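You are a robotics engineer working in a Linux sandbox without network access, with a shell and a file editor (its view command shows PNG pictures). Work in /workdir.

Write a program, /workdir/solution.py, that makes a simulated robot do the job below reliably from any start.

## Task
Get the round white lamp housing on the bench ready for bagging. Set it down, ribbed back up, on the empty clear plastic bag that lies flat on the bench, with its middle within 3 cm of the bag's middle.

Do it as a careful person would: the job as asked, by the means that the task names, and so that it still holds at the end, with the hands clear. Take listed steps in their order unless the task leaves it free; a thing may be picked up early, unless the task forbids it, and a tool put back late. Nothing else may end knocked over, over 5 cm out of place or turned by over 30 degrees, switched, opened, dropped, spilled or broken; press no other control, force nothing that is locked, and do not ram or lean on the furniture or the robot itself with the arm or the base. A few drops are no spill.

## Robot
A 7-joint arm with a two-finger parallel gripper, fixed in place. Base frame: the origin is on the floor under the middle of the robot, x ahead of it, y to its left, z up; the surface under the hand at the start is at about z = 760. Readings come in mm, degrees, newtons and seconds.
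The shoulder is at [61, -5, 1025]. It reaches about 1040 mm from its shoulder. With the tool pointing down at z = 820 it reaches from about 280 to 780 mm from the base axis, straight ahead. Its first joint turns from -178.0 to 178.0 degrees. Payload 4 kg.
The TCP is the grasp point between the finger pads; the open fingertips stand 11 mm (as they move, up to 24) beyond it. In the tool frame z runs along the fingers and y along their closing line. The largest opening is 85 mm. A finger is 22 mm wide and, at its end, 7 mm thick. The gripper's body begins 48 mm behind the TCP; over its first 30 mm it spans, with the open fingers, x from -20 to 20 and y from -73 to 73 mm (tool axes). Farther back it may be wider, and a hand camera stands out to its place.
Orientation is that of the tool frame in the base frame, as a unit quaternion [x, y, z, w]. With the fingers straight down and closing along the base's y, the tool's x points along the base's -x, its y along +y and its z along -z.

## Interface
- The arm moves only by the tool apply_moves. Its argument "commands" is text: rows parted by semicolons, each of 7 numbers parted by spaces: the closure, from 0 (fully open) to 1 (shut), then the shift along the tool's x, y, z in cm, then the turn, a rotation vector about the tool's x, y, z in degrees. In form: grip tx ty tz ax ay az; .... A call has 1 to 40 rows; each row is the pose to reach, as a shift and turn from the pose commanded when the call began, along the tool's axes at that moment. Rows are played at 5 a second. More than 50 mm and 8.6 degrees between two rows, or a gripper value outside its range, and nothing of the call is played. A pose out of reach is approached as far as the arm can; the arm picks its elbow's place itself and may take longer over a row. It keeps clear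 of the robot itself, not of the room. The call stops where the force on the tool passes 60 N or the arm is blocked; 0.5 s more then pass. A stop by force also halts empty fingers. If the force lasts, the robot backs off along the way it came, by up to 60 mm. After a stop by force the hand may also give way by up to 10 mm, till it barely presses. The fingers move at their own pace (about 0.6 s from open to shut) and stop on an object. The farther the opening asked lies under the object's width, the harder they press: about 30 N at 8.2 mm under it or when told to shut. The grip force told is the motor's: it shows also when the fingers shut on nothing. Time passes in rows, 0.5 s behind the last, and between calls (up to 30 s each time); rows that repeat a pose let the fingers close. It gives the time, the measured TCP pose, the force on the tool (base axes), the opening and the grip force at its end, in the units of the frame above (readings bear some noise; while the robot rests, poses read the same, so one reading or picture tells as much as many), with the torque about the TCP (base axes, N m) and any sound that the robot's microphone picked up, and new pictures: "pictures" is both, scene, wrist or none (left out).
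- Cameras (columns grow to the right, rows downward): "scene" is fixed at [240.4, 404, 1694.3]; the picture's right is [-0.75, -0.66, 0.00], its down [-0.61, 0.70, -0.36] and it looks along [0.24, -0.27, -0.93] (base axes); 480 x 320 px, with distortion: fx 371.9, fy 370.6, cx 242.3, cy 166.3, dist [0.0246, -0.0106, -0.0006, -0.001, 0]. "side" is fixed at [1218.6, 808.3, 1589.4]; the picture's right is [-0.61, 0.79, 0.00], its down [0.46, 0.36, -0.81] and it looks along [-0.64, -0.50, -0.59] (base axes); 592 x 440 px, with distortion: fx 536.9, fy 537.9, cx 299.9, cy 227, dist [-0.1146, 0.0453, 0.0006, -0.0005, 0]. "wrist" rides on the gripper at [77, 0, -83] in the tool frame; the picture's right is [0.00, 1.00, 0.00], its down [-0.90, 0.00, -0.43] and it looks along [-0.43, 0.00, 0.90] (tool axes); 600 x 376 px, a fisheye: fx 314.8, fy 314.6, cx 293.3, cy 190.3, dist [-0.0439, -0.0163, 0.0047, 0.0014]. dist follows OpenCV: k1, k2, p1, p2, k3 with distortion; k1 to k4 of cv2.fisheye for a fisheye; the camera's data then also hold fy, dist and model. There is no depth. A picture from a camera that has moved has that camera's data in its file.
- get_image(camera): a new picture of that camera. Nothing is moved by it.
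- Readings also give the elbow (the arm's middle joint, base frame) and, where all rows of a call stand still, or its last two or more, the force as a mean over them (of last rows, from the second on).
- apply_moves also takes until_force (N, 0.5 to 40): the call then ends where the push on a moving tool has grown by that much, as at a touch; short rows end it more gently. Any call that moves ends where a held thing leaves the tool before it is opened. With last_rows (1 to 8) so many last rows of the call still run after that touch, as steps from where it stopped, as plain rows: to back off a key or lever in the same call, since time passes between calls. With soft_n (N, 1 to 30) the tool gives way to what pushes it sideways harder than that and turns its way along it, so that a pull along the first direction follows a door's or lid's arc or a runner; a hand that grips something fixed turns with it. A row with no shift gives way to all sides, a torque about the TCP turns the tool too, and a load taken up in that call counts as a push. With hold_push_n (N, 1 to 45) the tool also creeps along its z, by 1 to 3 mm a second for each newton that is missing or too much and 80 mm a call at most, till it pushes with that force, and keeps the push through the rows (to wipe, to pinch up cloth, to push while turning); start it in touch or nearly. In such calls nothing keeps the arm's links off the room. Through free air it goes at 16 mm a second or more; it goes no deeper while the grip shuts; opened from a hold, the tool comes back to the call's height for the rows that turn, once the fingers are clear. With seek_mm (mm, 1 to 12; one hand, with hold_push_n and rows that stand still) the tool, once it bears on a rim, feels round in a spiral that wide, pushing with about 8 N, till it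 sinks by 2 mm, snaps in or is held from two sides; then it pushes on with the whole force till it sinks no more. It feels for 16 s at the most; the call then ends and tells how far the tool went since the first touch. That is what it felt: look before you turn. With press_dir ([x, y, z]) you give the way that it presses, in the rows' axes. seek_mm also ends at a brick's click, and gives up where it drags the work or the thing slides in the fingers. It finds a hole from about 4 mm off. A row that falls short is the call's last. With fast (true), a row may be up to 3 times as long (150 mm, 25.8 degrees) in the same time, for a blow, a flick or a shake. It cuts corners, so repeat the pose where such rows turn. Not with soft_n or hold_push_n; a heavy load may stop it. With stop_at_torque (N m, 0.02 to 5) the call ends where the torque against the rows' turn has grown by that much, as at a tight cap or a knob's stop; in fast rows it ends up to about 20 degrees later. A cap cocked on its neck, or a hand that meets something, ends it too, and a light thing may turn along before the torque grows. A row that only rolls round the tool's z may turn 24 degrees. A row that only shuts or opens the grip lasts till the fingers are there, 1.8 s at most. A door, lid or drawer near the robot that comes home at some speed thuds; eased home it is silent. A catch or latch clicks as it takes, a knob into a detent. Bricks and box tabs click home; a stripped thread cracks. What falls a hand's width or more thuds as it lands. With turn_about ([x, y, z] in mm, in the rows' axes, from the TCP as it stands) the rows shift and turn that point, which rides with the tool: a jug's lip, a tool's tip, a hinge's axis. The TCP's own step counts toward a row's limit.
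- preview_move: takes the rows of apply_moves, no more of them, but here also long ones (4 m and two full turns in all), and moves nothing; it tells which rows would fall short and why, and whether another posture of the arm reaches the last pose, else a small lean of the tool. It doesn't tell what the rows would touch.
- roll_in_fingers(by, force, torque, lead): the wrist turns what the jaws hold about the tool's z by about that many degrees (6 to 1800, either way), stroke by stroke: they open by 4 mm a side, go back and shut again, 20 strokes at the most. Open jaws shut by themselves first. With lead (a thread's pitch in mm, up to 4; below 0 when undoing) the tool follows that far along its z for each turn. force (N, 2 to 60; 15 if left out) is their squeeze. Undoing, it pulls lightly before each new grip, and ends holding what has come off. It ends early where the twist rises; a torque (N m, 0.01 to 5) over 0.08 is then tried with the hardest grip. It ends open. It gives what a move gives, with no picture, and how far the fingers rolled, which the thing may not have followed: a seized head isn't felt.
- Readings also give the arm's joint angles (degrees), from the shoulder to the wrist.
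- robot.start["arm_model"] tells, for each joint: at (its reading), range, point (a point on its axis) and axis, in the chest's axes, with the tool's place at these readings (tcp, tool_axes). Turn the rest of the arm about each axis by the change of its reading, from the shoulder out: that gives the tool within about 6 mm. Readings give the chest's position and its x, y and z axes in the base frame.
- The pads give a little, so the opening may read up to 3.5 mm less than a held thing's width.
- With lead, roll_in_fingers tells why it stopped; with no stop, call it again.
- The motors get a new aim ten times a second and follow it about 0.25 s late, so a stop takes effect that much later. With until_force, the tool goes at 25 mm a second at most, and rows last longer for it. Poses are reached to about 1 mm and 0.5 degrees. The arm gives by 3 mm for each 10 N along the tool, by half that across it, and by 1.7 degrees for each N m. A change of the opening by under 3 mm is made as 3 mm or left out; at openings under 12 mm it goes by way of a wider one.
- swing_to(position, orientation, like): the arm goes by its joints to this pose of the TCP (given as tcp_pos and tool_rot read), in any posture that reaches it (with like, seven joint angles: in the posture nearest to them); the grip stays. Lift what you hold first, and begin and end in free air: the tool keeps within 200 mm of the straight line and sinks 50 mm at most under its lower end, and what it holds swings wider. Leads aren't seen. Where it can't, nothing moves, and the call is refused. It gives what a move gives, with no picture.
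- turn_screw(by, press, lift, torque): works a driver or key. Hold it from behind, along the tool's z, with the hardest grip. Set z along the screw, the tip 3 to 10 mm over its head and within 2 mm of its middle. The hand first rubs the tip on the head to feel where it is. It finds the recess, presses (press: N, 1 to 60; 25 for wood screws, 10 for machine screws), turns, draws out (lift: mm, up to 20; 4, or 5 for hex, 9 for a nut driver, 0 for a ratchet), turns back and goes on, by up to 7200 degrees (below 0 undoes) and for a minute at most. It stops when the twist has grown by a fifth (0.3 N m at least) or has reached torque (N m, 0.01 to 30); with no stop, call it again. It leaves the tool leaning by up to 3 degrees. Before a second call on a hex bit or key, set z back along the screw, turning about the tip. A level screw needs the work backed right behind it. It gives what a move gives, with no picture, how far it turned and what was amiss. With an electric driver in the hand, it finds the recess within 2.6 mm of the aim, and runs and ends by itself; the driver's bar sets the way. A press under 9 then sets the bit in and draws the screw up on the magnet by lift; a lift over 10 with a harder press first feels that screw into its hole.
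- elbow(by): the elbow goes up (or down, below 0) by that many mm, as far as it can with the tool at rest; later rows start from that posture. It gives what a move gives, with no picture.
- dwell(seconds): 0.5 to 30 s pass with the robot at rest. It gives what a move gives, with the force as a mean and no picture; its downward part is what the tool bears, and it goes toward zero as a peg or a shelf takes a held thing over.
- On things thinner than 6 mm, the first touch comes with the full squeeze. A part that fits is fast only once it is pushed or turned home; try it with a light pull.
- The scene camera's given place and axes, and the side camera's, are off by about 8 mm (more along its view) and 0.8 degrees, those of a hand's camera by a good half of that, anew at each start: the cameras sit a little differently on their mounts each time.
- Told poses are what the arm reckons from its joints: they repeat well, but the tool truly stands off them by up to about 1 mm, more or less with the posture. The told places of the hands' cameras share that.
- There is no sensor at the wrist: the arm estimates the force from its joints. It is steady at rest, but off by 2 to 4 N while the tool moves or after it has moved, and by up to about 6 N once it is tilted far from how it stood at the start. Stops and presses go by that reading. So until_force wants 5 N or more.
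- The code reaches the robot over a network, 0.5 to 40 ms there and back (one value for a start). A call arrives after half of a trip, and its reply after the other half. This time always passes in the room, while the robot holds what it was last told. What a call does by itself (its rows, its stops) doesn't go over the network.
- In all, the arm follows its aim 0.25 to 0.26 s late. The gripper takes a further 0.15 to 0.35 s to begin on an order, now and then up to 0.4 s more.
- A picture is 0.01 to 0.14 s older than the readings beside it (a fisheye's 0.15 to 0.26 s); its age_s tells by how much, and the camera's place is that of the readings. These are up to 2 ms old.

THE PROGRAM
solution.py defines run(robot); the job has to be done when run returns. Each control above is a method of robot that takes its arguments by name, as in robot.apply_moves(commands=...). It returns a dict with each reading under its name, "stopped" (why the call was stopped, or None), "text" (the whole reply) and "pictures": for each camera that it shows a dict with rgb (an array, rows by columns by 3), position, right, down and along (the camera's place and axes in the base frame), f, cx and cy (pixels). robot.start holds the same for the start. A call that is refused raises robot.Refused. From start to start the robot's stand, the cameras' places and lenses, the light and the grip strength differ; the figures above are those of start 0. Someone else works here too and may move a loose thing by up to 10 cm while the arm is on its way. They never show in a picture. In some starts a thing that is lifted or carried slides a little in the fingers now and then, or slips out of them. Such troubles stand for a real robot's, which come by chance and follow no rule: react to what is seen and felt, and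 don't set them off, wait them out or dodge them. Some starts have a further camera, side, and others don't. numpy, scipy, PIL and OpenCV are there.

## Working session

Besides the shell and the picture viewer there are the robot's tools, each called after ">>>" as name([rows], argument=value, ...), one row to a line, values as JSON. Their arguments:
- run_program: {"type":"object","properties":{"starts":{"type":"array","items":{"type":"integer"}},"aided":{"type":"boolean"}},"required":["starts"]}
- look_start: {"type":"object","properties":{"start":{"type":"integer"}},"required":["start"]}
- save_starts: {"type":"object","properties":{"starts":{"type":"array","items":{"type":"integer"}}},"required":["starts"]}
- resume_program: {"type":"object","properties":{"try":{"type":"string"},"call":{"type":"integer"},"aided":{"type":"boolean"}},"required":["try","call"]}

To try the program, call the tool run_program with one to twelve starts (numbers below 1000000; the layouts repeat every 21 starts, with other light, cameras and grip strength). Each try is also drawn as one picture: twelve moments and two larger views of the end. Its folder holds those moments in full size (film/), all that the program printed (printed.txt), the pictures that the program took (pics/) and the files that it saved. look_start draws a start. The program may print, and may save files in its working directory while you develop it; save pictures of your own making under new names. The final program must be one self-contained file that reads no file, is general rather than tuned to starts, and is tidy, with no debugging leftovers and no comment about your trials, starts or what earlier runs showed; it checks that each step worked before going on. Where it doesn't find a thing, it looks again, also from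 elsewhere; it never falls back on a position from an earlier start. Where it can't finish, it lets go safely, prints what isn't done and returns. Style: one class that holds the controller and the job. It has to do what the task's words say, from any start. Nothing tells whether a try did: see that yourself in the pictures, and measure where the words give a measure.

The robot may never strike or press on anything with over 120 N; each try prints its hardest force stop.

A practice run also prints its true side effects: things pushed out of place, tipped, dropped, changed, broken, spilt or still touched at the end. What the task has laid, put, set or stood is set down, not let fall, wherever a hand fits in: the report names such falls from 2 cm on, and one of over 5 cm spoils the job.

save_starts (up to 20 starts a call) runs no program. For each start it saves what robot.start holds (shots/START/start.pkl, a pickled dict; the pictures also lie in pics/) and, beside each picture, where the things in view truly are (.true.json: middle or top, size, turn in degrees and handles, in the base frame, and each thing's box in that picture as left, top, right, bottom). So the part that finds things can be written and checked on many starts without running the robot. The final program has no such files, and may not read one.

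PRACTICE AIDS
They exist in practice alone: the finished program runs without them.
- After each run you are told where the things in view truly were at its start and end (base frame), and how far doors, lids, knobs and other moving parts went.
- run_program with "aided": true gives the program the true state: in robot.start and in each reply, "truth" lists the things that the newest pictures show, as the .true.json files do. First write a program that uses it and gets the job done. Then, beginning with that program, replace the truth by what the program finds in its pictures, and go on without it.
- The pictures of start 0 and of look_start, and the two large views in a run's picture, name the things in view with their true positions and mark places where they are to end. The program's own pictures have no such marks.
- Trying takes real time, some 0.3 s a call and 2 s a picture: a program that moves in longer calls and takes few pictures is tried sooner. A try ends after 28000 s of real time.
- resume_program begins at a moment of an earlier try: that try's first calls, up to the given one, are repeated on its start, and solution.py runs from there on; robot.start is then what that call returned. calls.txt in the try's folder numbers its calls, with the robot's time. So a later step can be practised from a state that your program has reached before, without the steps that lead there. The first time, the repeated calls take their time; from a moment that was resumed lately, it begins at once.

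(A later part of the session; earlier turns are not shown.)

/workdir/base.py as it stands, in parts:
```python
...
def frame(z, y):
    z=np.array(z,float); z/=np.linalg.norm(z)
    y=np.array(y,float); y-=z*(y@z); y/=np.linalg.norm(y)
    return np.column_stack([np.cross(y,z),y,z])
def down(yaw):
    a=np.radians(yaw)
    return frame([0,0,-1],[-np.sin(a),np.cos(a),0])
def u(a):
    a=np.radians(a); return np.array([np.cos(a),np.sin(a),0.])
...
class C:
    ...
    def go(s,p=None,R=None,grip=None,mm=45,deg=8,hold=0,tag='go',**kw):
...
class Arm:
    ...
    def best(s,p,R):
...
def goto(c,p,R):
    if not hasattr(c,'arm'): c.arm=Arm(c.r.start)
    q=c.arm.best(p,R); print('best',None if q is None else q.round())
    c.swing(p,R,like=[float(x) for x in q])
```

```bash
cd /workdir; cat > exp.py <<'E'
h=np.array([568,422,781.])
def at(k,z): return [k[0],k[1],z]
R1=frame(u(-40)-Z*0.8,-u(50)); R2=frame(u(50)-Z*0.8,-u(140)); R3=frame(u(50)-Z*0.5,u(140))
PL=[('s',at(h+u(50)*30,870),down(50),1),('g',at(h+u(50)*45,830),down(50),1),('g',at(h,880),down(50),0),
 ('s',at(h+u(140)*100,890),down(140),0),('g',at(h+u(140)*110,822),down(140),1),('g',at(h+u(140)*100,890),down(140),0),
 ('s',at(h+u(140)*130,900),R1,0),('g',at(h+u(140)*115,810),R1,1),('g',at(h+u(140)*130,900),R1,0),
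 ('s',at(h+u(230)*130,900),R2,0),('g',at(h+u(230)*115,810),R2,1),('g',at(h+u(230)*60+u(140)*100,870),R2,0),('g',at(h+u(230)*60+u(140)*140,800),R2,1),('g',at(h+u(230)*60+u(140)*140,900),R2,0)]
def run(robot):
    c=C(robot)
    for k,p,R,pic in PL:
        if k=='s': goto(c,p,R)
        else: c.go(p,R)
        if pic: c.pic()
E
cat base.py exp.py > solution.py; python3 -c "
from solution import *
a=Arm(pickle.load(open('shots/0/start.pkl','rb')))
for k,p,R,pic in PL: print(np.round(p),R[:,0].round(2),a.best(p,R))
"
```

```text
[587. 445. 870.] [-0.64 -0.77 -0.  ] [ 48.96887818  65.36799875  37.30296917  32.91952051 146.53427201
 -87.5234493   20.29491098]
[597. 456. 830.] [-0.64 -0.77 -0.  ] [ 48.00031159  70.30466203  37.37616753  28.63388965 145.06102201
 -86.3963712   18.96203537]
[568. 422. 880.] [-0.64 -0.77 -0.  ] [  28.24155851   61.47242139  -37.80801223   43.87521566 -147.06662282
  -82.12840685   -3.62826167]
[491. 486. 890.] [ 0.77 -0.64  0.  ] [ 48.89037191  54.63841965   1.61141625  47.9667492   -1.34528708
  77.40868225 -87.65834455]
[484. 493. 822.] [ 0.77 -0.64  0.  ] [ 50.00789594  58.10944702   2.09794568  53.41721076  -1.91266523
  68.50126301 -88.19226822]
[491. 486. 890.] [ 0.77 -0.64  0.  ] [ 48.89037191  54.63841965   1.61141625  47.9667492   -1.34528708
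  77.40868225 -87.65834455]
[468. 506. 900.] [ 0.48 -0.4   0.78] [  74.25679904   69.27147212   11.49325339   35.70041637   37.2601941
   94.08019072 -112.00991418]
[480. 496. 810.] [ 0.48 -0.4   0.78] [  73.38380492   74.95872203   11.37376579   39.83461432   36.93089725
   86.29194817 -118.08507117]
[468. 506. 900.] [ 0.48 -0.4   0.78] [  74.25679904   69.27147212   11.49325339   35.70041637   37.2601941
   94.08019072 -112.00991418]
[484. 322. 900.] [0.4  0.48 0.78] [ 22.84421087  29.39681915  -5.14199433 132.6689927   29.2474741
 -33.99630995  -8.29076024]
[494. 334. 810.] [0.4  0.48 0.78] [ 25.42051831  46.09938429  -3.24631646 131.46045434  21.31967191
 -48.16232887   1.64276063]
[453. 440. 870.] [0.4  0.48 0.78] [ 45.98581867  36.72515601  -1.1338133  125.25968255   3.64170601
 -33.31148471  -0.56826994]
[422. 466. 800.] [0.4  0.48 0.78] [ 52.83555053  48.15692357  -0.76267794 125.36544807  -4.20450053
 -44.91124532   1.34031649]
[422. 466. 900.] [0.4  0.48 0.78] [ 52.87336859  32.06777375  -0.70376901 124.39339498  -6.2984817
 -27.90555026   3.69876824]
```

>>> run_program(starts=[0], aided=true)

```text
start 0: the program ran to its end; ended at 46 s after 20 calls; force stops 0; side effects: none; picture: runs/005_start0/film.png
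truly, at the start (base frame, mm): downlight housing middle [568.0, 422.0, 781.0], turned 140.0 degrees; polybag middle [450.0, 44.0, 760.0]
truly, at the end (base frame, mm): downlight housing middle [568.0, 422.0, 781.0], turned 140.0 degrees; polybag middle [450.0, 44.0, 760.0]; spring clip middle [508.0, 473.0, 785.0], turned to -0.0 degrees (shut 0.0, open 145.0); spring clip middle [629.0, 371.0, 783.0], turned to -0.0 degrees (shut 0.0, open 145.0)
truly, parts that move: spring clip turns from 0 (shut) to 145 (open) degrees: -0 at the start, -0 to -0 on the way, -0 at the end; spring clip turns from 0 (shut) to 145 (open) degrees: -0 at the start, -0 to -0 on the way, -0 at the end
best [ 49.  65.  37.  33. 147. -88.  20.]
swing t 13.3 p [587.8, 445.0, 869.9] F [-1.6, 2.6, -3.4] T [-0.49, -0.11, 0.09] w 85.2 0.0 J [49.2, 65.5, 38.5, 32.9, 145.4, -87.7, 20.7] stop None []
go t 14.2 p [596.4, 455.4, 829.4] F [-0.1, 0.6, -5.3] T [-0.11, 0.1, -0.02] w 85.2 0.1 J [48.3, 70.1, 38.3, 29.5, 144.2, -86.1, 19.5] stop None []
go t 15.5 p [567.1, 423.2, 880.1] F [0.4, -0.9, -3.2] T [0.1, 0.26, 0.01] w 85.2 0.1 J [52.4, 59.6, 38.4, 45.8, 147.6, -82.3, 24.3] stop None []
best [ 49.  55.   2.  48.  -1.  77. -88.]
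swing t 26.9 p [491.9, 485.8, 890.2] F [-1.5, -0.1, -2.3] T [0.01, -0.26, -0.13] w 85.2 0.1 J [48.7, 54.7, 1.6, 47.8, -1.6, 77.5, -87.6] stop None []
go t 27.9 p [483.6, 492.7, 821.8] F [-0.7, 0.3, -3.2] T [-0.11, -0.13, 0.11] w 85.2 0.0 J [50.1, 58.0, 1.9, 53.7, -1.4, 68.3, -88.3] stop None []
go t 28.9 p [491.2, 486.6, 889.7] F [-0.6, 0.5, -3.1] T [-0.17, 0.17, 0.03] w 85.2 0.0 J [48.9, 54.7, 2.0, 47.9, -1.9, 77.5, -87.5] stop None []
best [  74.   69.   11.   36.   37.   94. -112.]
swing t 31.5 p [468.1, 506.1, 900.3] F [0.1, 1.4, -2.8] T [-0.42, 0.03, -0.28] w 85.2 0.1 J [75.1, 69.3, 14.7, 35.8, 34.5, 93.5, -111.3] stop None []
go t 32.9 p [480.2, 495.7, 810.0] F [-2.6, 0.3, -2.6] T [-0.08, -0.29, -0.02] w 85.2 0.1 J [73.9, 74.8, 13.0, 40.5, 35.7, 85.5, -117.7] stop None []
go t 34.0 p [468.8, 505.0, 900.3] F [-1.1, 1.0, -2.8] T [-0.26, -0.15, -0.15] w 85.2 0.1 J [74.7, 69.4, 13.6, 35.5, 35.3, 93.9, -111.1] stop None []
best [ 23.  29.  -5. 133.  29. -34.  -8.]
swing t 41.1 p [484.3, 322.9, 899.9] F [0.5, -0.3, -3.5] T [0.3, -0.35, -0.22] w 85.2 0.1 J [23.2, 29.3, -5.0, 132.7, 28.9, -33.8, -8.3] stop None []
go t 42.3 p [494.4, 333.5, 809.9] F [0.7, 0.4, -2.2] T [0.14, -0.05, -0.01] w 85.2 0.1 J [26.6, 46.2, -1.3, 131.6, 22.4, -49.2, 0.2] stop None []
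go t 43.4 p [452.9, 440.7, 870.8] F [1.1, 0.3, -3.0] T [0.29, -0.3, -0.12] w 85.2 0.2 J [45.1, 36.6, -2.3, 125.0, 3.0, -32.6, 0.3] stop None []
go t 44.3 p [421.9, 466.2, 799.5] F [1.2, -0.8, -2.7] T [0.44, -0.2, -0.08] w 85.2 0.0 J [52.8, 48.3, -1.0, 125.4, -4.6, -45.2, 1.9] stop None []
go t 45.6 p [423.0, 464.7, 900.2] F [-0.3, 1.6, -2.4] T [0.06, -0.27, -0.32] w 85.2 0.1 J [52.2, 32.1, -1.2, 124.7, -5.6, -28.5, 3.1] stop None []
```

```bash
cd /workdir; cat > tile.py <<'E'
import sys,pickle,cv2,numpy as np
# tile.py out cols scale files...
out,cols,sc=sys.argv[1],int(sys.argv[2]),float(sys.argv[3])
ims=[]
for f in sys.argv[4:]:
    im=pickle.load(open(f,'rb'))['pic']['rgb'][:,:,::-1] if f.endswith('pkl') else cv2.imread(f)
    ims.append(cv2.resize(im,None,fx=sc,fy=sc,interpolation=cv2.INTER_CUBIC if sc>1 else cv2.INTER_AREA))
H=max(i.shape[0] for i in ims);W=max(i.shape[1] for i in ims)
ims=[cv2.copyMakeBorder(i,0,H-i.shape[0],0,W-i.shape[1],0) for i in ims]
while len(ims)%cols: ims.append(np.zeros_like(ims[0]))
cv2.imwrite(out,np.vstack([np.hstack(ims[i:i+cols]) for i in range(0,len(ims),cols)]))
E
python3 tile.py pics/a.png 2 1.4 runs/005_start0/[1-6]_wrist.pkl
```

```text
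(no output)
```

View /workdir/pics/a.png

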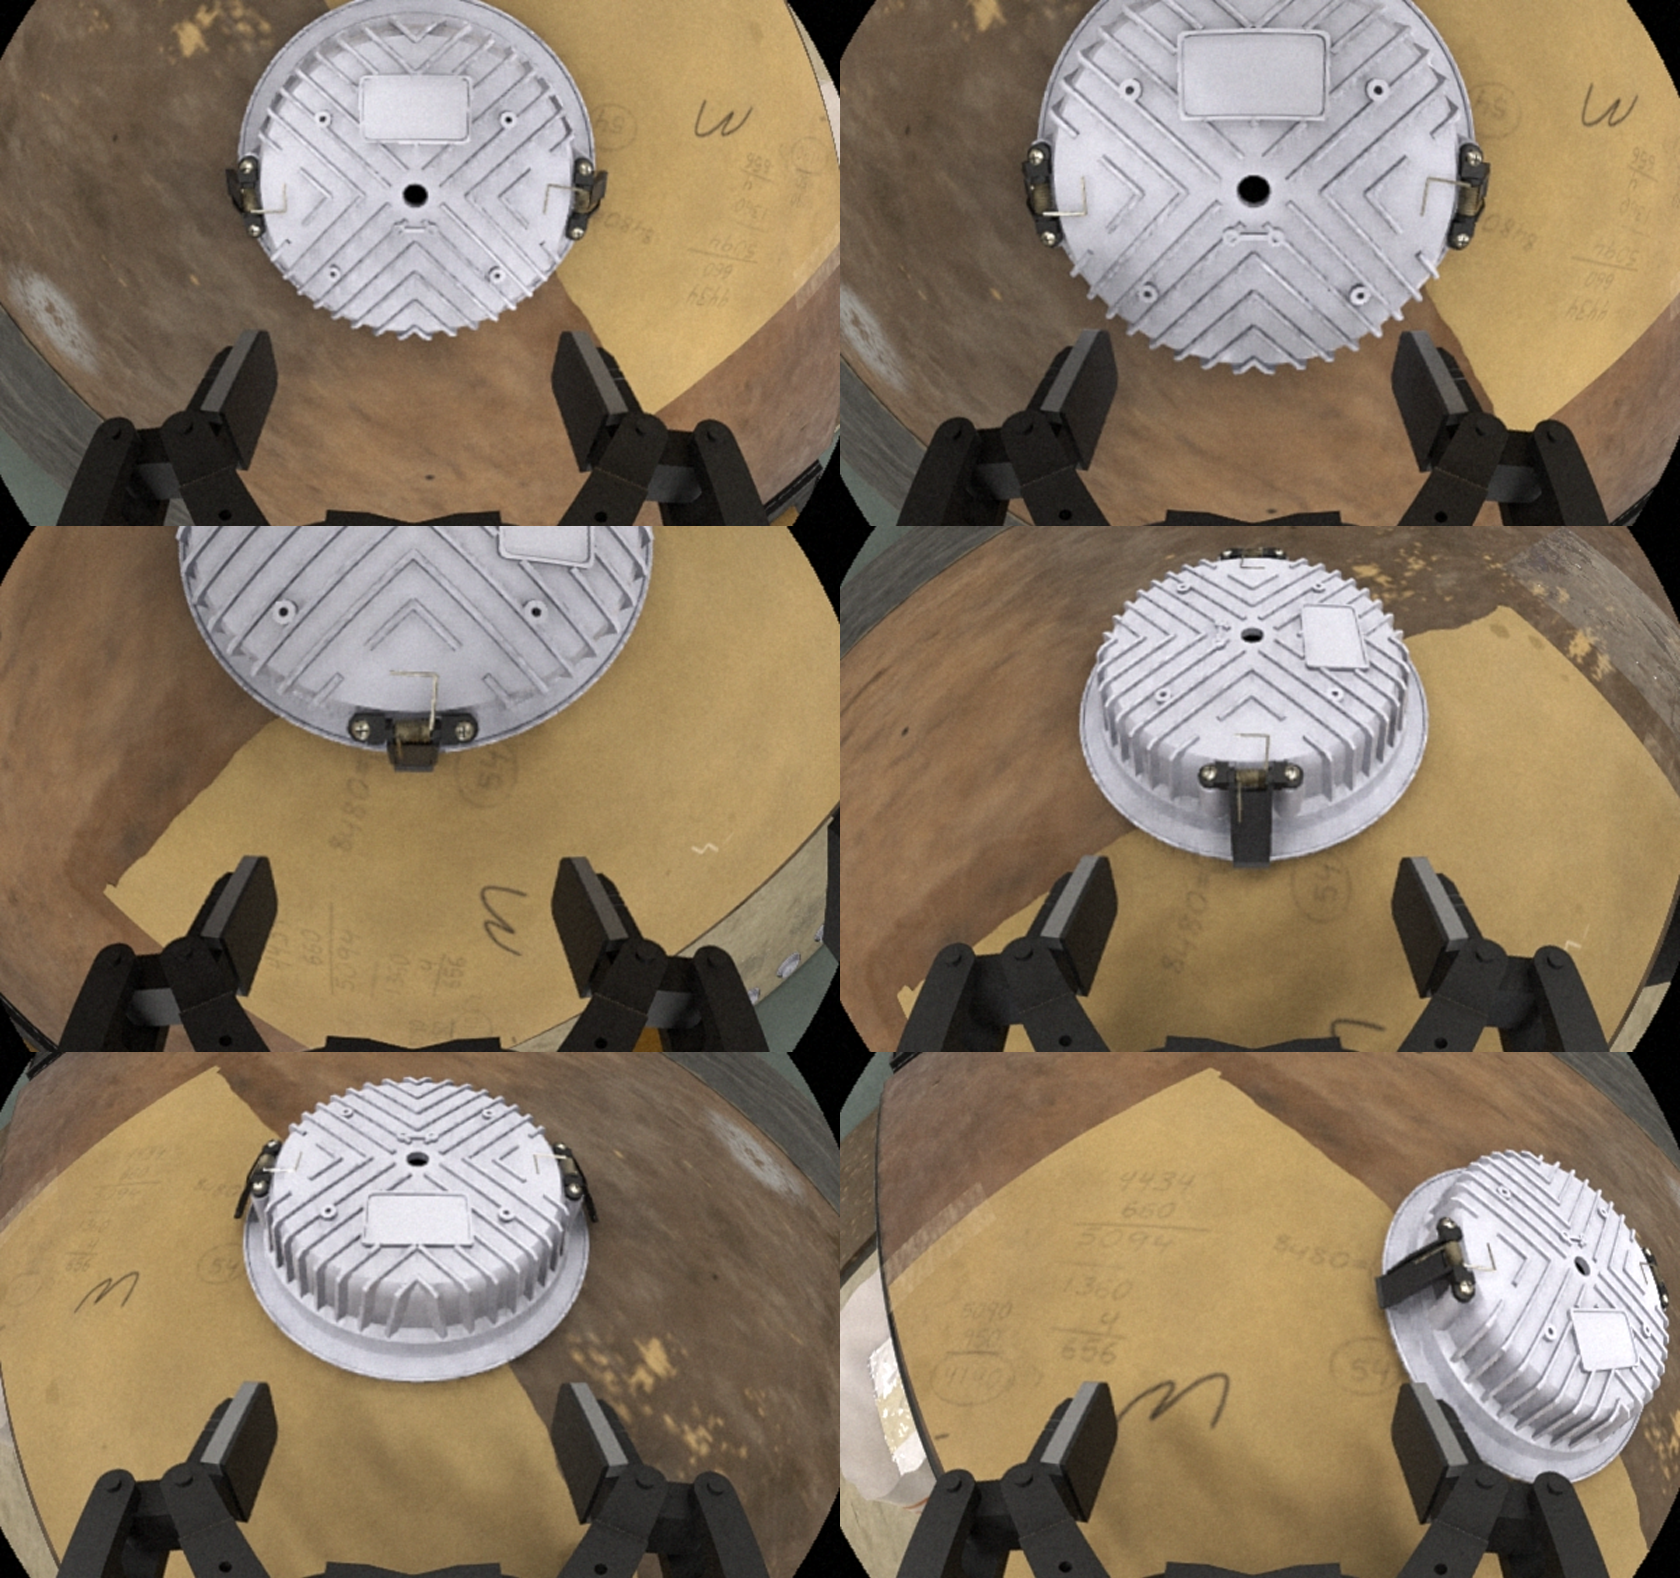

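```bash
cd /workdir; cat >> base.py <<'E'

def project(pic,P):
    d=np.asarray(P,float)-pic['position']
    x,y,z=d@pic['right'],d@pic['down'],d@pic['along']
    k=pic.get('dist',np.zeros(5)); fy=pic.get('fy',pic['f'])
    if pic.get('model')=='fisheye':
        r=np.hypot(x,y)+1e-9; t=np.arctan2(r,z); t2=t*t
        s=t*(1+t2*(k[0]+t2*(k[1]+t2*(k[2]+t2*k[3]))))/r
        a,b=x*s,y*s; ok=t<1.05
    else:
        ok=z>1; z=np.maximum(z,1); x,y=x/z,y/z; r2=x*x+y*y; ok&=r2<1
        s=1+r2*(k[0]+r2*(k[1]+r2*k[4]))
        a=x*s+2*k[2]*x*y+k[3]*(r2+2*x*x); b=y*s+k[2]*(r2+2*y*y)+2*k[3]*x*y
    return np.where(ok,pic['f']*a+pic['cx'],-1e3),np.where(ok,fy*b+pic['cy'],-1e3)
def rectify(pic,o,ex,ey,n,res):
    g=(np.arange(n)-(n-1)/2)*res
    P=np.array(o,float)+g[None,:,None]*ex+g[:,None,None]*ey
    a,b=project(pic,P)
    return cv2.remap(pic['rgb'],a.astype(np.float32),b.astype(np.float32),cv2.INTER_CUBIC)
E
cat > t.py <<'E'
from base import *
h=np.array([568,422,800.])
ims=[]
def grid(im,res,step):
    n=im.shape[0]
    for k in range(-10,11):
        x=int(round((n-1)/2+k*step/res))
        if 0<=x<n:
            cv2.line(im,(x,0),(x,12),(255,0,0),1); cv2.line(im,(0,x),(12,x),(255,0,0),1)
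            cv2.putText(im,str(k*step),(x-8,24),0,0.4,(255,0,0)); cv2.putText(im,str(k*step),(14,x+4),0,0.4,(255,0,0))
    return im
L=lambda i:pickle.load(open(f'runs/005_start0/{i}_wrist.pkl','rb'))['pic']
ims.append(grid(rectify(L(1),h,u(140),u(50),700,0.27),.27,20))
ims.append(grid(rectify(L(3),h+u(140)*68,u(230),u(140),700,0.12),.12,10))
ims.append(grid(rectify(L(4),h+u(140)*68-Z*20,u(230),-Z,700,0.12),.12,10))
ims.append(grid(rectify(L(5),h+u(140)*68-Z*20,u(140),-Z,700,0.12),.12,10))
cv2.imwrite('pics/a.png',np.vstack([np.hstack(ims[:2]),np.hstack(ims[2:])])[:,:,::-1])
E
python3 t.py
```

```text
(no output)
```

View /workdir/pics/a.png

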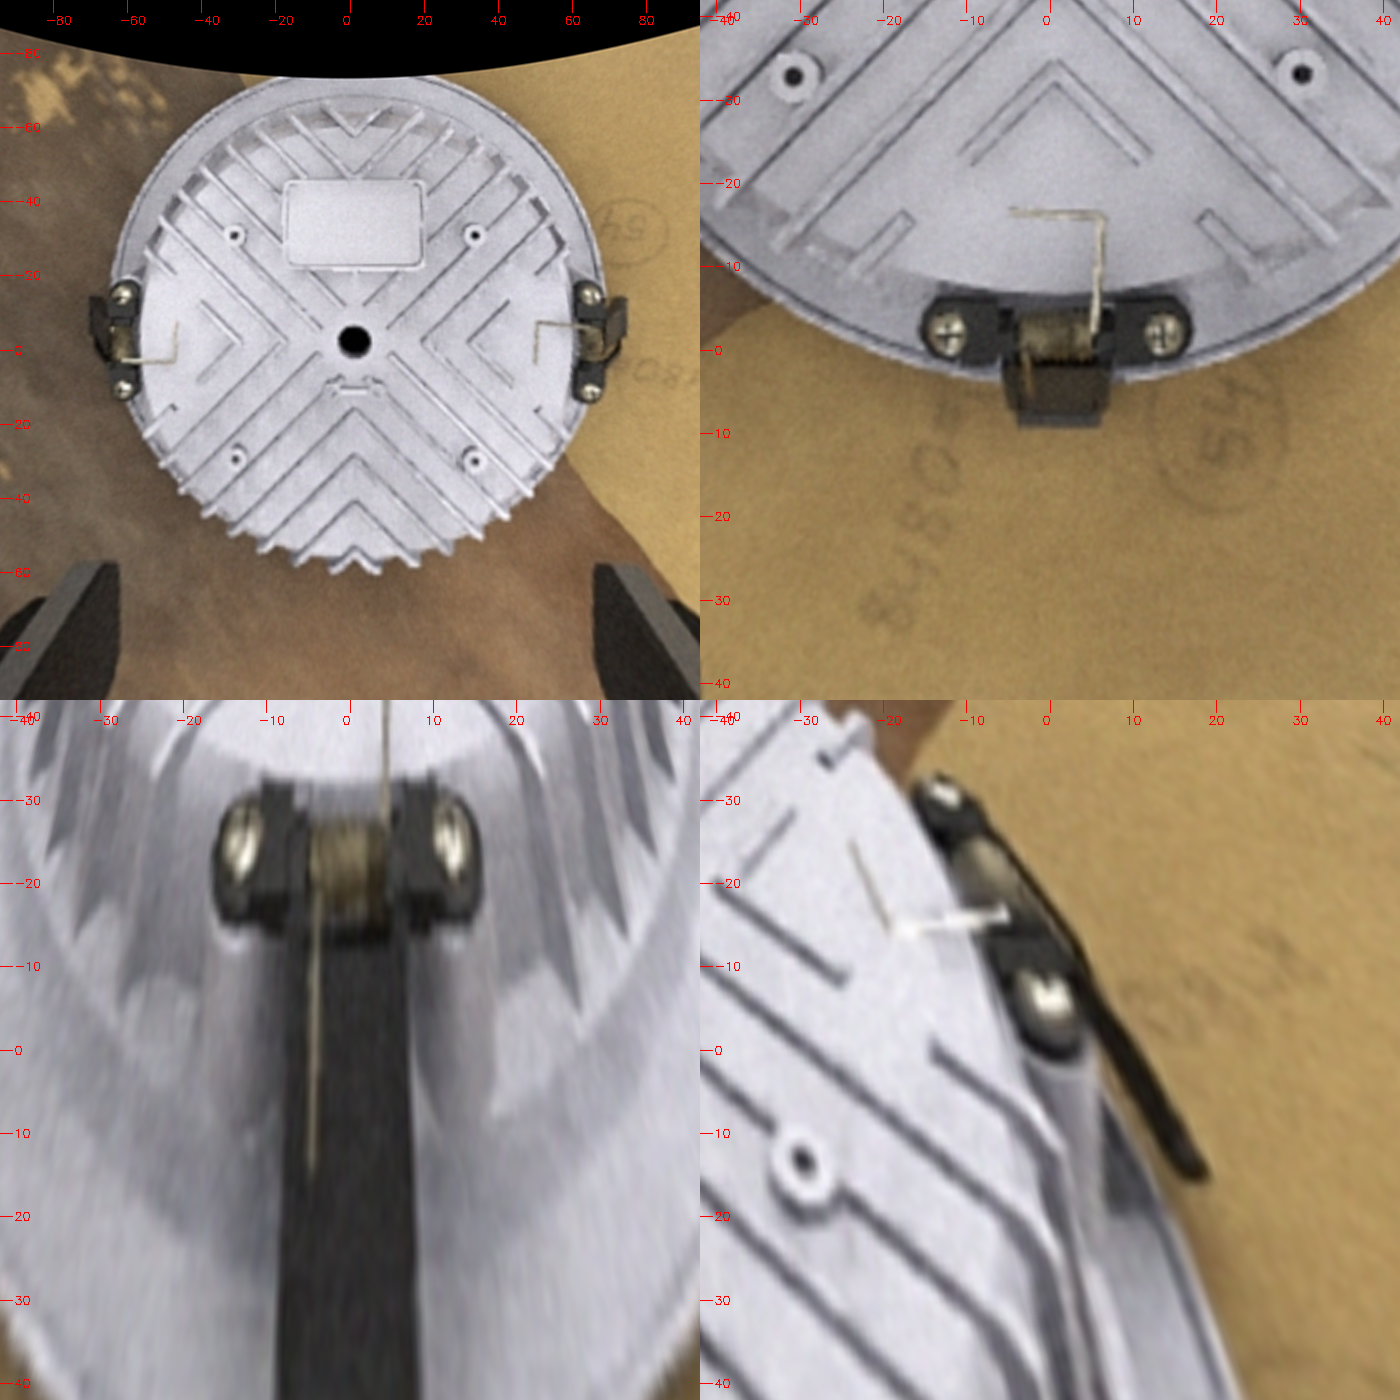

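```bash
cd /workdir; cat >> base.py <<'E'
def st(c,tag=''):
    r=c.r.get_image(camera='side')
    t=r['truth']
    c.n+=1
    pickle.dump(dict(pic=r['pictures']['side'],truth=t,p=c.p,R=c.R),open(f'{c.n}_side.pkl','wb'))
    print('   TRUTH',tag,[(x['centre'],x.get('yaw'),x.get('tilt'),x.get('foot_top_z'),x.get('now')) for x in t])
    return t
def at(k,z): return np.array([k[0],k[1],z],float)
def G(w): return 1-w/85.
E
cat > exp.py <<'E'
h=np.array([568.5,421.5,781.])
def run(robot):
    c=C(robot)
    k=h+u(140)*76
    goto(c,at(k,880),down(140))
    c.go(at(k,830),down(140),grip=G(48),hold=3)
    c.go(at(k,780),down(140),mm=4,until_force=6,tag='touch')
    c.pic()
    c.go(at(k,c.p[2]+3),down(140))
    c.go(grip=1,hold=4,tag='grip')
    c.pic(); st(c)
    for dz in (5,10,20,30):
        c.go(at(k,c.p[2]+dz),down(140),mm=4,hold=3,tag='lift'); st(c)
    c.pic()
    c.go(at(k,780),down(140),mm=4,until_force=6,tag='touch'); st(c)
    c.go(grip=G(55),hold=4)
    c.go(at(k,880),down(140))
E
cat base.py exp.py > solution.py
```

```text
(no output)
```

>>> run_program(starts=[0], aided=true)

```text
start 0: the program ran to its end; ended at 27 s after 21 calls; force stops 0; side effects: none; picture: runs/006_start0/film.png
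truly, at the start (base frame, mm): downlight housing middle [568.0, 422.0, 781.0], turned 140.0 degrees; polybag middle [450.0, 44.0, 760.0]
truly, at the end (base frame, mm): downlight housing middle [572.0, 418.0, 781.0], turned 140.0 degrees; polybag middle [450.0, 44.0, 760.0]; spring clip middle [511.0, 469.0, 785.0], turned to -0.0 degrees (shut 0.0, open 145.0); spring clip middle [632.0, 367.0, 783.0], turned to -0.0 degrees (shut 0.0, open 145.0)
truly, parts that move: spring clip turns from 0 (shut) to 145 (open) degrees: -0 at the start, -0 to -0 on the way, -0 at the end; spring clip turns from 0 (shut) to 145 (open) degrees: -0 at the start, -0 to -0 on the way, -0 at the end; spring clip turns from 0 (shut) to 145 (open) degrees: -0 at the start, -0 to -0 on the way, -0 at the end; spring clip turns from 0 (shut) to 145 (open) degrees: -0 at the start, -0 to -0 on the way, -0 at the end; spring clip turns from 0 (shut) to 145 (open) degrees: -0 at the start, -0 to -0 on the way, -0 at the end; spring clip turns from 0 (shut) to 145 (open) degrees: -0 at the start, -0 to -0 on the way, -0 at the end; spring clip turns from 0 (shut) to 145 (open) degrees: -0 at the start, -0 to -0 on the way, -0 at the end; spring clip turns from 0 (shut) to 145 (open) degrees: -0 at the start, -0 to -0 on the way, -0 at the end
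-2.2, 65.7, -85.0] stop None []
   TRUTH  [([572.0, 419.0, 781.0], 140.0, 0, [761.0, 801.0], None), ([450.0, 44.0, 760.0], None, None, None, None), ([511.0, 470.0, 784.0], None, None, None, -0.0), ([632.0, 368.0, 784.0], None, None, None, -0.0)]
lift t 12.6 p [510.1, 470.0, 807.1] F [-1.2, -1.1, -5.8] T [-0.02, 0.03, -0.04] w 36.0 30.1 J [47.1, 59.4, 2.4, 53.5, -2.1, 67.3, -85.0] stop None []
   TRUTH  [([572.0, 418.0, 786.0], 140.0, 1, [765.0, 807.0], None), ([450.0, 44.0, 760.0], None, None, None, None), ([511.0, 469.0, 789.0], None, None, None, -0.0), ([633.0, 367.0, 789.0], None, None, None, -0.0)]
lift t 14.3 p [510.5, 470.8, 817.5] F [-1.4, 1.3, -5.6] T [-0.4, 0.03, -0.03] w 36.0 29.7 J [47.1, 58.8, 2.4, 52.7, -2.1, 68.7, -85.1] stop None []
   TRUTH  [([572.0, 419.0, 796.0], 140.0, 1, [775.0, 817.0], None), ([450.0, 44.0, 760.0], None, None, None, None), ([512.0, 470.0, 799.0], None, None, None, -0.0), ([633.0, 368.0, 799.0], None, None, None, -0.0)]
lift t 16.6 p [510.7, 470.1, 837.5] F [-0.5, -0.1, -5.8] T [-0.08, 0.19, -0.03] w 36.0 29.8 J [47.0, 57.1, 2.4, 52.6, -2.2, 70.0, -84.9] stop None []
   TRUTH  [([572.0, 418.0, 816.0], 140.0, 0, [796.0, 837.0], None), ([450.0, 44.0, 760.0], None, None, None, None), ([512.0, 469.0, 819.0], None, None, None, -0.0), ([633.0, 368.0, 819.0], None, None, None, -0.0)]
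lift t 19.4 p [509.9, 470.5, 867.2] F [-2.3, -0.1, -5.1] T [0.0, -0.05, -0.04] w 36.0 30.1 J [47.1, 55.5, 2.5, 50.5, -2.2, 73.8, -85.0] stop None []
   TRUTH  [([572.0, 419.0, 846.0], 140.0, 0, [825.0, 866.0], None), ([450.0, 44.0, 760.0], None, None, None, None), ([511.0, 469.0, 849.0], None, None, None, -0.0), ([633.0, 368.0, 848.0], None, None, None, -0.0)]
touch t 23.7 p [509.5, 470.2, 802.8] F [-1.1, 0.0, -3.6] T [-0.04, 0.08, 0.03] w 36.0 30.3 J [47.1, 59.5, 2.6, 54.0, -2.5, 66.6, -84.8] stop stopped in row 19: the force on the tool changed by as much as was asked; the commanded pose now lies on the row's line, as far along as the tool got []
   TRUTH  [([571.0, 418.0, 781.0], 140.0, 1, [760.0, 802.0], None), ([450.0, 44.0, 760.0], None, None, None, None), ([511.0, 469.0, 785.0], None, None, None, -0.0), ([632.0, 367.0, 783.0], None, None, None, -0.0)]
go t 25.7 p [510.3, 469.4, 802.9] F [-1.4, -0.5, -3.2] T [-0.03, -0.09, 0.03] w 55.2 0.1 J [47.0, 59.5, 2.6, 54.0, -2.5, 66.6, -84.7] stop None []
go t 26.6 p [510.0, 470.6, 880.1] F [-1.5, 0.2, -3.2] T [-0.06, -0.09, -0.1] w 55.2 0.1 J [47.2, 55.2, 2.9, 48.5, -2.5, 76.3, -84.9] stop None []
```

```bash
cd /workdir; head -8 runs/006_start0/printed.txt | cut -c1-250; ls runs/006_start0; cd runs/006_start0; python3 ../../tile.py ../../pics/a.png 2 1.2 1_wrist.pkl 2_wrist.pkl 7_side.pkl 8_wrist.pkl
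```

```text
best [ 47.  55.   2.  49.  -1.  76. -86.]
swing t 4.2 p [510.5, 470.6, 879.6] F [-0.7, 0.2, -2.0] T [-0.03, -0.07, 0.04] w 85.2 0.0 J [46.9, 55.4, 2.1, 48.4, -1.8, 76.4, -85.2] stop None []
go t 5.8 p [509.9, 470.0, 829.8] F [-1.2, -1.3, -3.3] T [0.15, -0.2, 0.15] w 48.0 0.0 J [46.9, 57.8, 2.2, 52.5, -2.0, 69.8, -85.1] stop None []
touch t 8.3 p [510.5, 470.8, 799.4] F [-1.1, -0.5, -4.3] T [0.02, -0.01, -0.08] w 48.5 0.1 J [47.0, 59.9, 2.3, 53.8, -2.2, 66.3, -85.0] stop stopped in row 10: the force on the tool changed by as much as was asked; the commanded pose now lies on the 
go t 9.1 p [510.0, 470.4, 802.2] F [0.6, -1.2, -3.1] T [0.13, 0.13, -0.02] w 48.0 0.0 J [47.0, 59.3, 2.3, 54.7, -2.1, 65.7, -85.0] stop None []
grip t 11.0 p [509.9, 470.4, 802.3] F [0.8, -1.1, -2.4] T [0.16, 0.25, -0.07] w 36.0 30.6 J [47.0, 59.2, 2.2, 54.7, -2.2, 65.7, -85.0] stop None []
   TRUTH  [([572.0, 419.0, 781.0], 140.0, 0, [761.0, 801.0], None), ([450.0, 44.0, 760.0], None, None, None, None), ([511.0, 470.0, 784.0], None, None, None, -0.0), ([632.0, 368.0, 784.0], None, None, None, -0.0)]
lift t 12.6 p [510.1, 470.0, 807.1] F [-1.2, -1.1, -5.8] T [-0.02, 0.03, -0.04] w 36.0 30.1 J [47.1, 59.4, 2.4, 53.5, -2.1, 67.3, -85.0] stop None []
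1_wrist.pkl
2_wrist.pkl
3_side.pkl
4_side.pkl
5_side.pkl
6_side.pkl
7_side.pkl
8_wrist.pkl
9_side.pkl
calls.txt
film
film.png
pics
printed.txt
solution.py
```

View /workdir/pics/a.png

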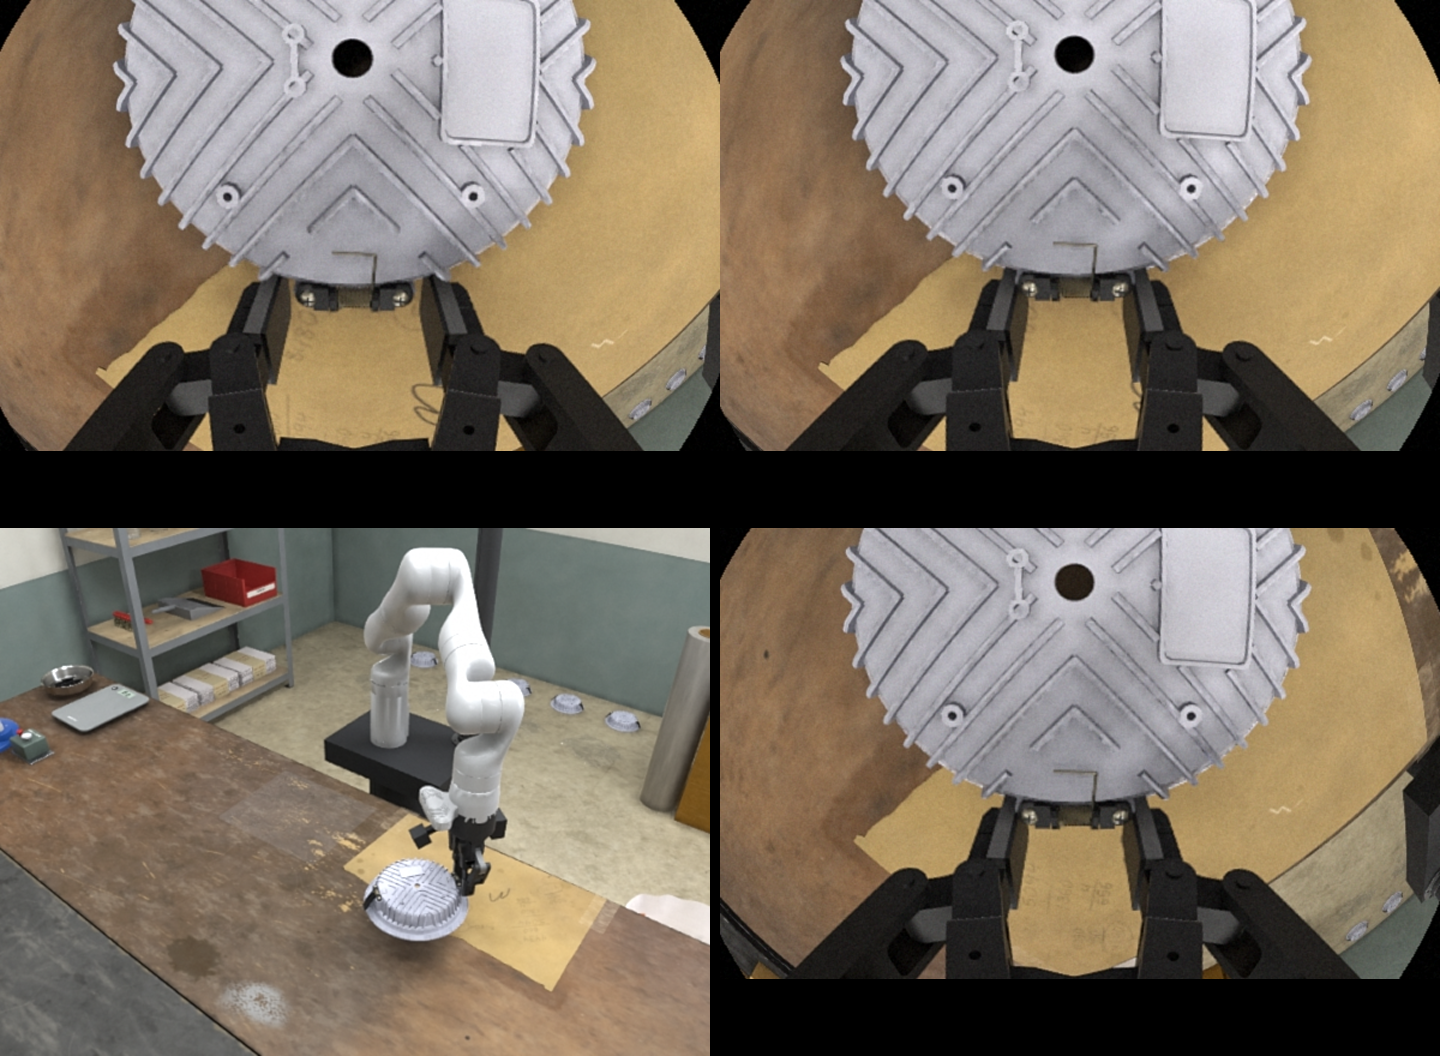

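```bash
cd /workdir; cat > exp.py <<'E'
def hous(c,tag=''):
    t=c.r.get_image(camera='wrist')['truth']
    h=[x for x in t if x['name'].startswith('down')][0]
    p=np.array(h['centre']); d=c.p-p
    print('   H',tag,h['centre'],h['yaw'],'tilt',h['tilt'],h['foot_top_z'],'r %.1f t %.1f'%(d@u(h['yaw']),d@u(h['yaw']+90)),'z',c.p[2],'w',c.last['gripper_width'],c.last['finger_force'],'F',c.last['force'],c.last['wrist_torque'],[x['now'] for x in t if 'now' in x])
    return p,h['yaw']
def run(robot):
    c=C(robot)
    h=np.array([568,422,781.])
    goto(c,at(h+u(140)*76,880),down(140))
    c.log=lambda t:None
    for r,r2,w,z in ((86,None,60,None),(82,None,60,None),(78,None,60,None),(74,None,60,None),(70,None,60,None),(86,74,60,None),(86,74,44,None),(80,None,50,812),(76,None,50,812)):
        print('TEST',r,r2,w,z)
        h,yaw=hous(c,'before'); R=down(yaw)
        k=h+u(yaw)*r
        c.go(at(k,835),R,grip=G(w),hold=3)
        c.go(at(k,z or 775),R,mm=4,until_force=6); hous(c,'touch')
        if not z: c.go(at(k,c.p[2]+4),R)
        if r2:
            k=h+u(yaw)*r2
            c.go(at(k,c.p[2]),R,mm=4); hous(c,'pushed')
        c.go(grip=1,hold=4); hous(c,'grip')
        z0=c.p[2]
        c.go(at(k,z0+15),R,mm=5,hold=3); hous(c,'lift')
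        c.last=robot.apply_moves(commands=';'.join(['1 0 0 -3 0 0 0','1 0 0 0 0 0 0']*4)); hous(c,'shake')
        c.go(at(k,z0-3),R,mm=4,until_force=6)
        c.go(grip=G(55),hold=4)
        c.go(at(k,860),R)
E
cat base.py exp.py > solution.py
```

```text
(no output)
```

>>> run_program(starts=[0], aided=true)

```text
start 0: the program ran to its end; ended at 150 s after 129 calls; force stops 0; side effects: none; picture: runs/007_start0/film.png
truly, at the start (base frame, mm): downlight housing middle [568.0, 422.0, 781.0], turned 140.0 degrees; polybag middle [450.0, 44.0, 760.0]
truly, at the end (base frame, mm): downlight housing middle [602.0, 379.0, 781.0], turned 141.0 degrees; polybag middle [450.0, 44.0, 760.0]; spring clip middle [541.0, 429.0, 784.0], turned to -0.0 degrees (shut 0.0, open 145.0); spring clip middle [664.0, 329.0, 783.0], turned to -0.0 degrees (shut 0.0, open 145.0)
truly, parts that move: spring clip turns from 0 (shut) to 145 (open) degrees: -0 at the start, -0 to -0 on the way, 0 at the end; spring clip turns from 0 (shut) to 145 (open) degrees: -0 at the start, -0 to -0 on the way, -0 at the end; spring clip turns from 0 (shut) to 145 (open) degrees: -0 at the start, -0 to -0 on the way, -0 at the end; spring clip turns from 0 (shut) to 145 (open) degrees: -0 at the start, -0 to -0 on the way, -0 at the end; spring clip turns from 0 (shut) to 145 (open) degrees: -0 at the start, -0 to -0 on the way, -0 at the end; spring clip turns from 0 (shut) to 145 (open) degrees: -0 at the start, -0 to -0 on the way, -0 at the end; spring clip turns from 0 (shut) to 145 (open) degrees: -0 at the start, -0 to -0 on the way, -0 at the end; spring clip turns from 0 (shut) to 145 (open) degrees: -0 at the start, -0 to -0 on the way, -0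 at the end
z 809.8 w 13.7 29.3 F [-0.8, -0.1, -1.4] [0.05, -0.05, 0.02] [-0.0, -0.0]
TEST 86 74 44 None
   H before [593.0, 390.0, 781.0] 141.0 tilt 1 [760.0, 802.0] r 85.8 t -1.8 z 859.1 w 55.2 0.1 F [0.5, -0.5, -4.7] [-0.06, 0.12, -0.12] [-0.0, -0.0]
   H touch [593.0, 390.0, 781.0] 141.0 tilt 1 [760.0, 802.0] r 85.9 t -0.4 z 787.3 w 44.4 0.2 F [-1.0, -0.8, -1.0] [0.1, -0.02, 0.05] [-0.0, -0.0]
   H pushed [599.0, 385.0, 781.0] 141.0 tilt 1 [760.0, 802.0] r 82.3 t 0.4 z 791.1 w 44.4 0.6 F [-1.8, 2.4, -3.3] [-0.34, -0.21, -0.14] [-0.0, -0.0]
   H grip [602.0, 383.0, 781.0] 141.0 tilt 1 [760.0, 802.0] r 85.7 t 0.4 z 791.2 w 13.7 30.1 F [-1.6, -0.2, -1.2] [-0.27, -0.25, -0.09] [0.0, -0.0]
   H lift [601.0, 382.0, 795.0] 141.0 tilt 1 [773.0, 817.0] r 85.6 t -1.0 z 806.1 w 13.7 30.5 F [-1.1, 0.7, -6.0] [-0.19, 0.14, -0.14] [-0.0, -0.0]
   H shake [604.0, 383.0, 800.0] 141.0 tilt 1 [779.0, 822.0] r 86.1 t -0.9 z 812.0 w 13.7 29.8 F [-0.1, -0.6, -1.4] [0.06, -0.05, 0.09] [-0.0, -0.0]
TEST 80 None 50 812
   H before [601.0, 382.0, 781.0] 141.0 tilt 1 [760.0, 802.0] r 85.9 t -1.2 z 859.8 w 55.2 0.1 F [0.2, 0.4, -3.8] [-0.09, 0.13, -0.07] [-0.0, -0.0]
   H touch [601.0, 382.0, 781.0] 141.0 tilt 1 [760.0, 802.0] r 79.9 t -0.4 z 811.7 w 50.4 0.1 F [-1.3, 1.3, -0.5] [-0.32, -0.13, 0.12] [-0.0, -0.0]
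   H grip [601.0, 382.0, 781.0] 141.0 tilt 0 [760.0, 802.0] r 80.7 t -0.3 z 812.9 w 36.0 29.5 F [-0.5, -1.2, 1.3] [0.15, -0.08, 0.11] [-0.0, -0.0]
   H lift [600.0, 383.0, 788.0] 141.0 tilt 6 [759.0, 817.0] r 78.1 t -0.6 z 826.9 w 36.0 29.9 F [-0.8, -0.2, -4.3] [-0.06, 0.2, 0.03] [-0.0, -0.0]
   H shake [601.0, 382.0, 789.0] 141.0 tilt 6 [760.0, 818.0] r 79.3 t -0.2 z 828.0 w 36.0 29.4 F [0.2, 0.5, -3.2] [-0.27, 0.09, 0.24] [-0.0, -0.0]
TEST 76 None 50 812
   H before [601.0, 381.0, 781.0] 141.0 tilt 1 [760.0, 802.0] r 80.4 t -0.6 z 860.1 w 55.7 0.0 F [-2.0, -0.3, -3.7] [-0.21, -0.1, -0.09] [-0.0, -0.0]
   H touch [601.0, 381.0, 781.0] 141.0 tilt 1 [760.0, 802.0] r 76.3 t -0.1 z 812.2 w 50.4 0.0 F [-1.9, -1.6, -3.2] [0.26, -0.1, 0.0] [-0.0, -0.0]
   H grip [602.0, 380.0, 781.0] 141.0 tilt 1 [760.0, 802.0] r 77.9 t -0.6 z 812.7 w 36.0 29.6 F [-1.2, -1.3, 0.0] [0.11, -0.05, 0.01] [-0.0, -0.0]
   H lift [601.0, 381.0, 788.0] 142.0 tilt 6 [759.0, 818.0] r 76.2 t -1.1 z 826.7 w 36.0 29.4 F [-0.7, 0.5, -4.5] [-0.12, 0.16, -0.01] [-0.0, -0.0]
   H shake [602.0, 381.0, 790.0] 142.0 tilt 7 [760.0, 820.0] r 77.1 t -0.8 z 829.5 w 36.0 29.9 F [-1.4, 0.7, -3.7] [-0.2, -0.22, -0.06] [-0.0, -0.0]
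```

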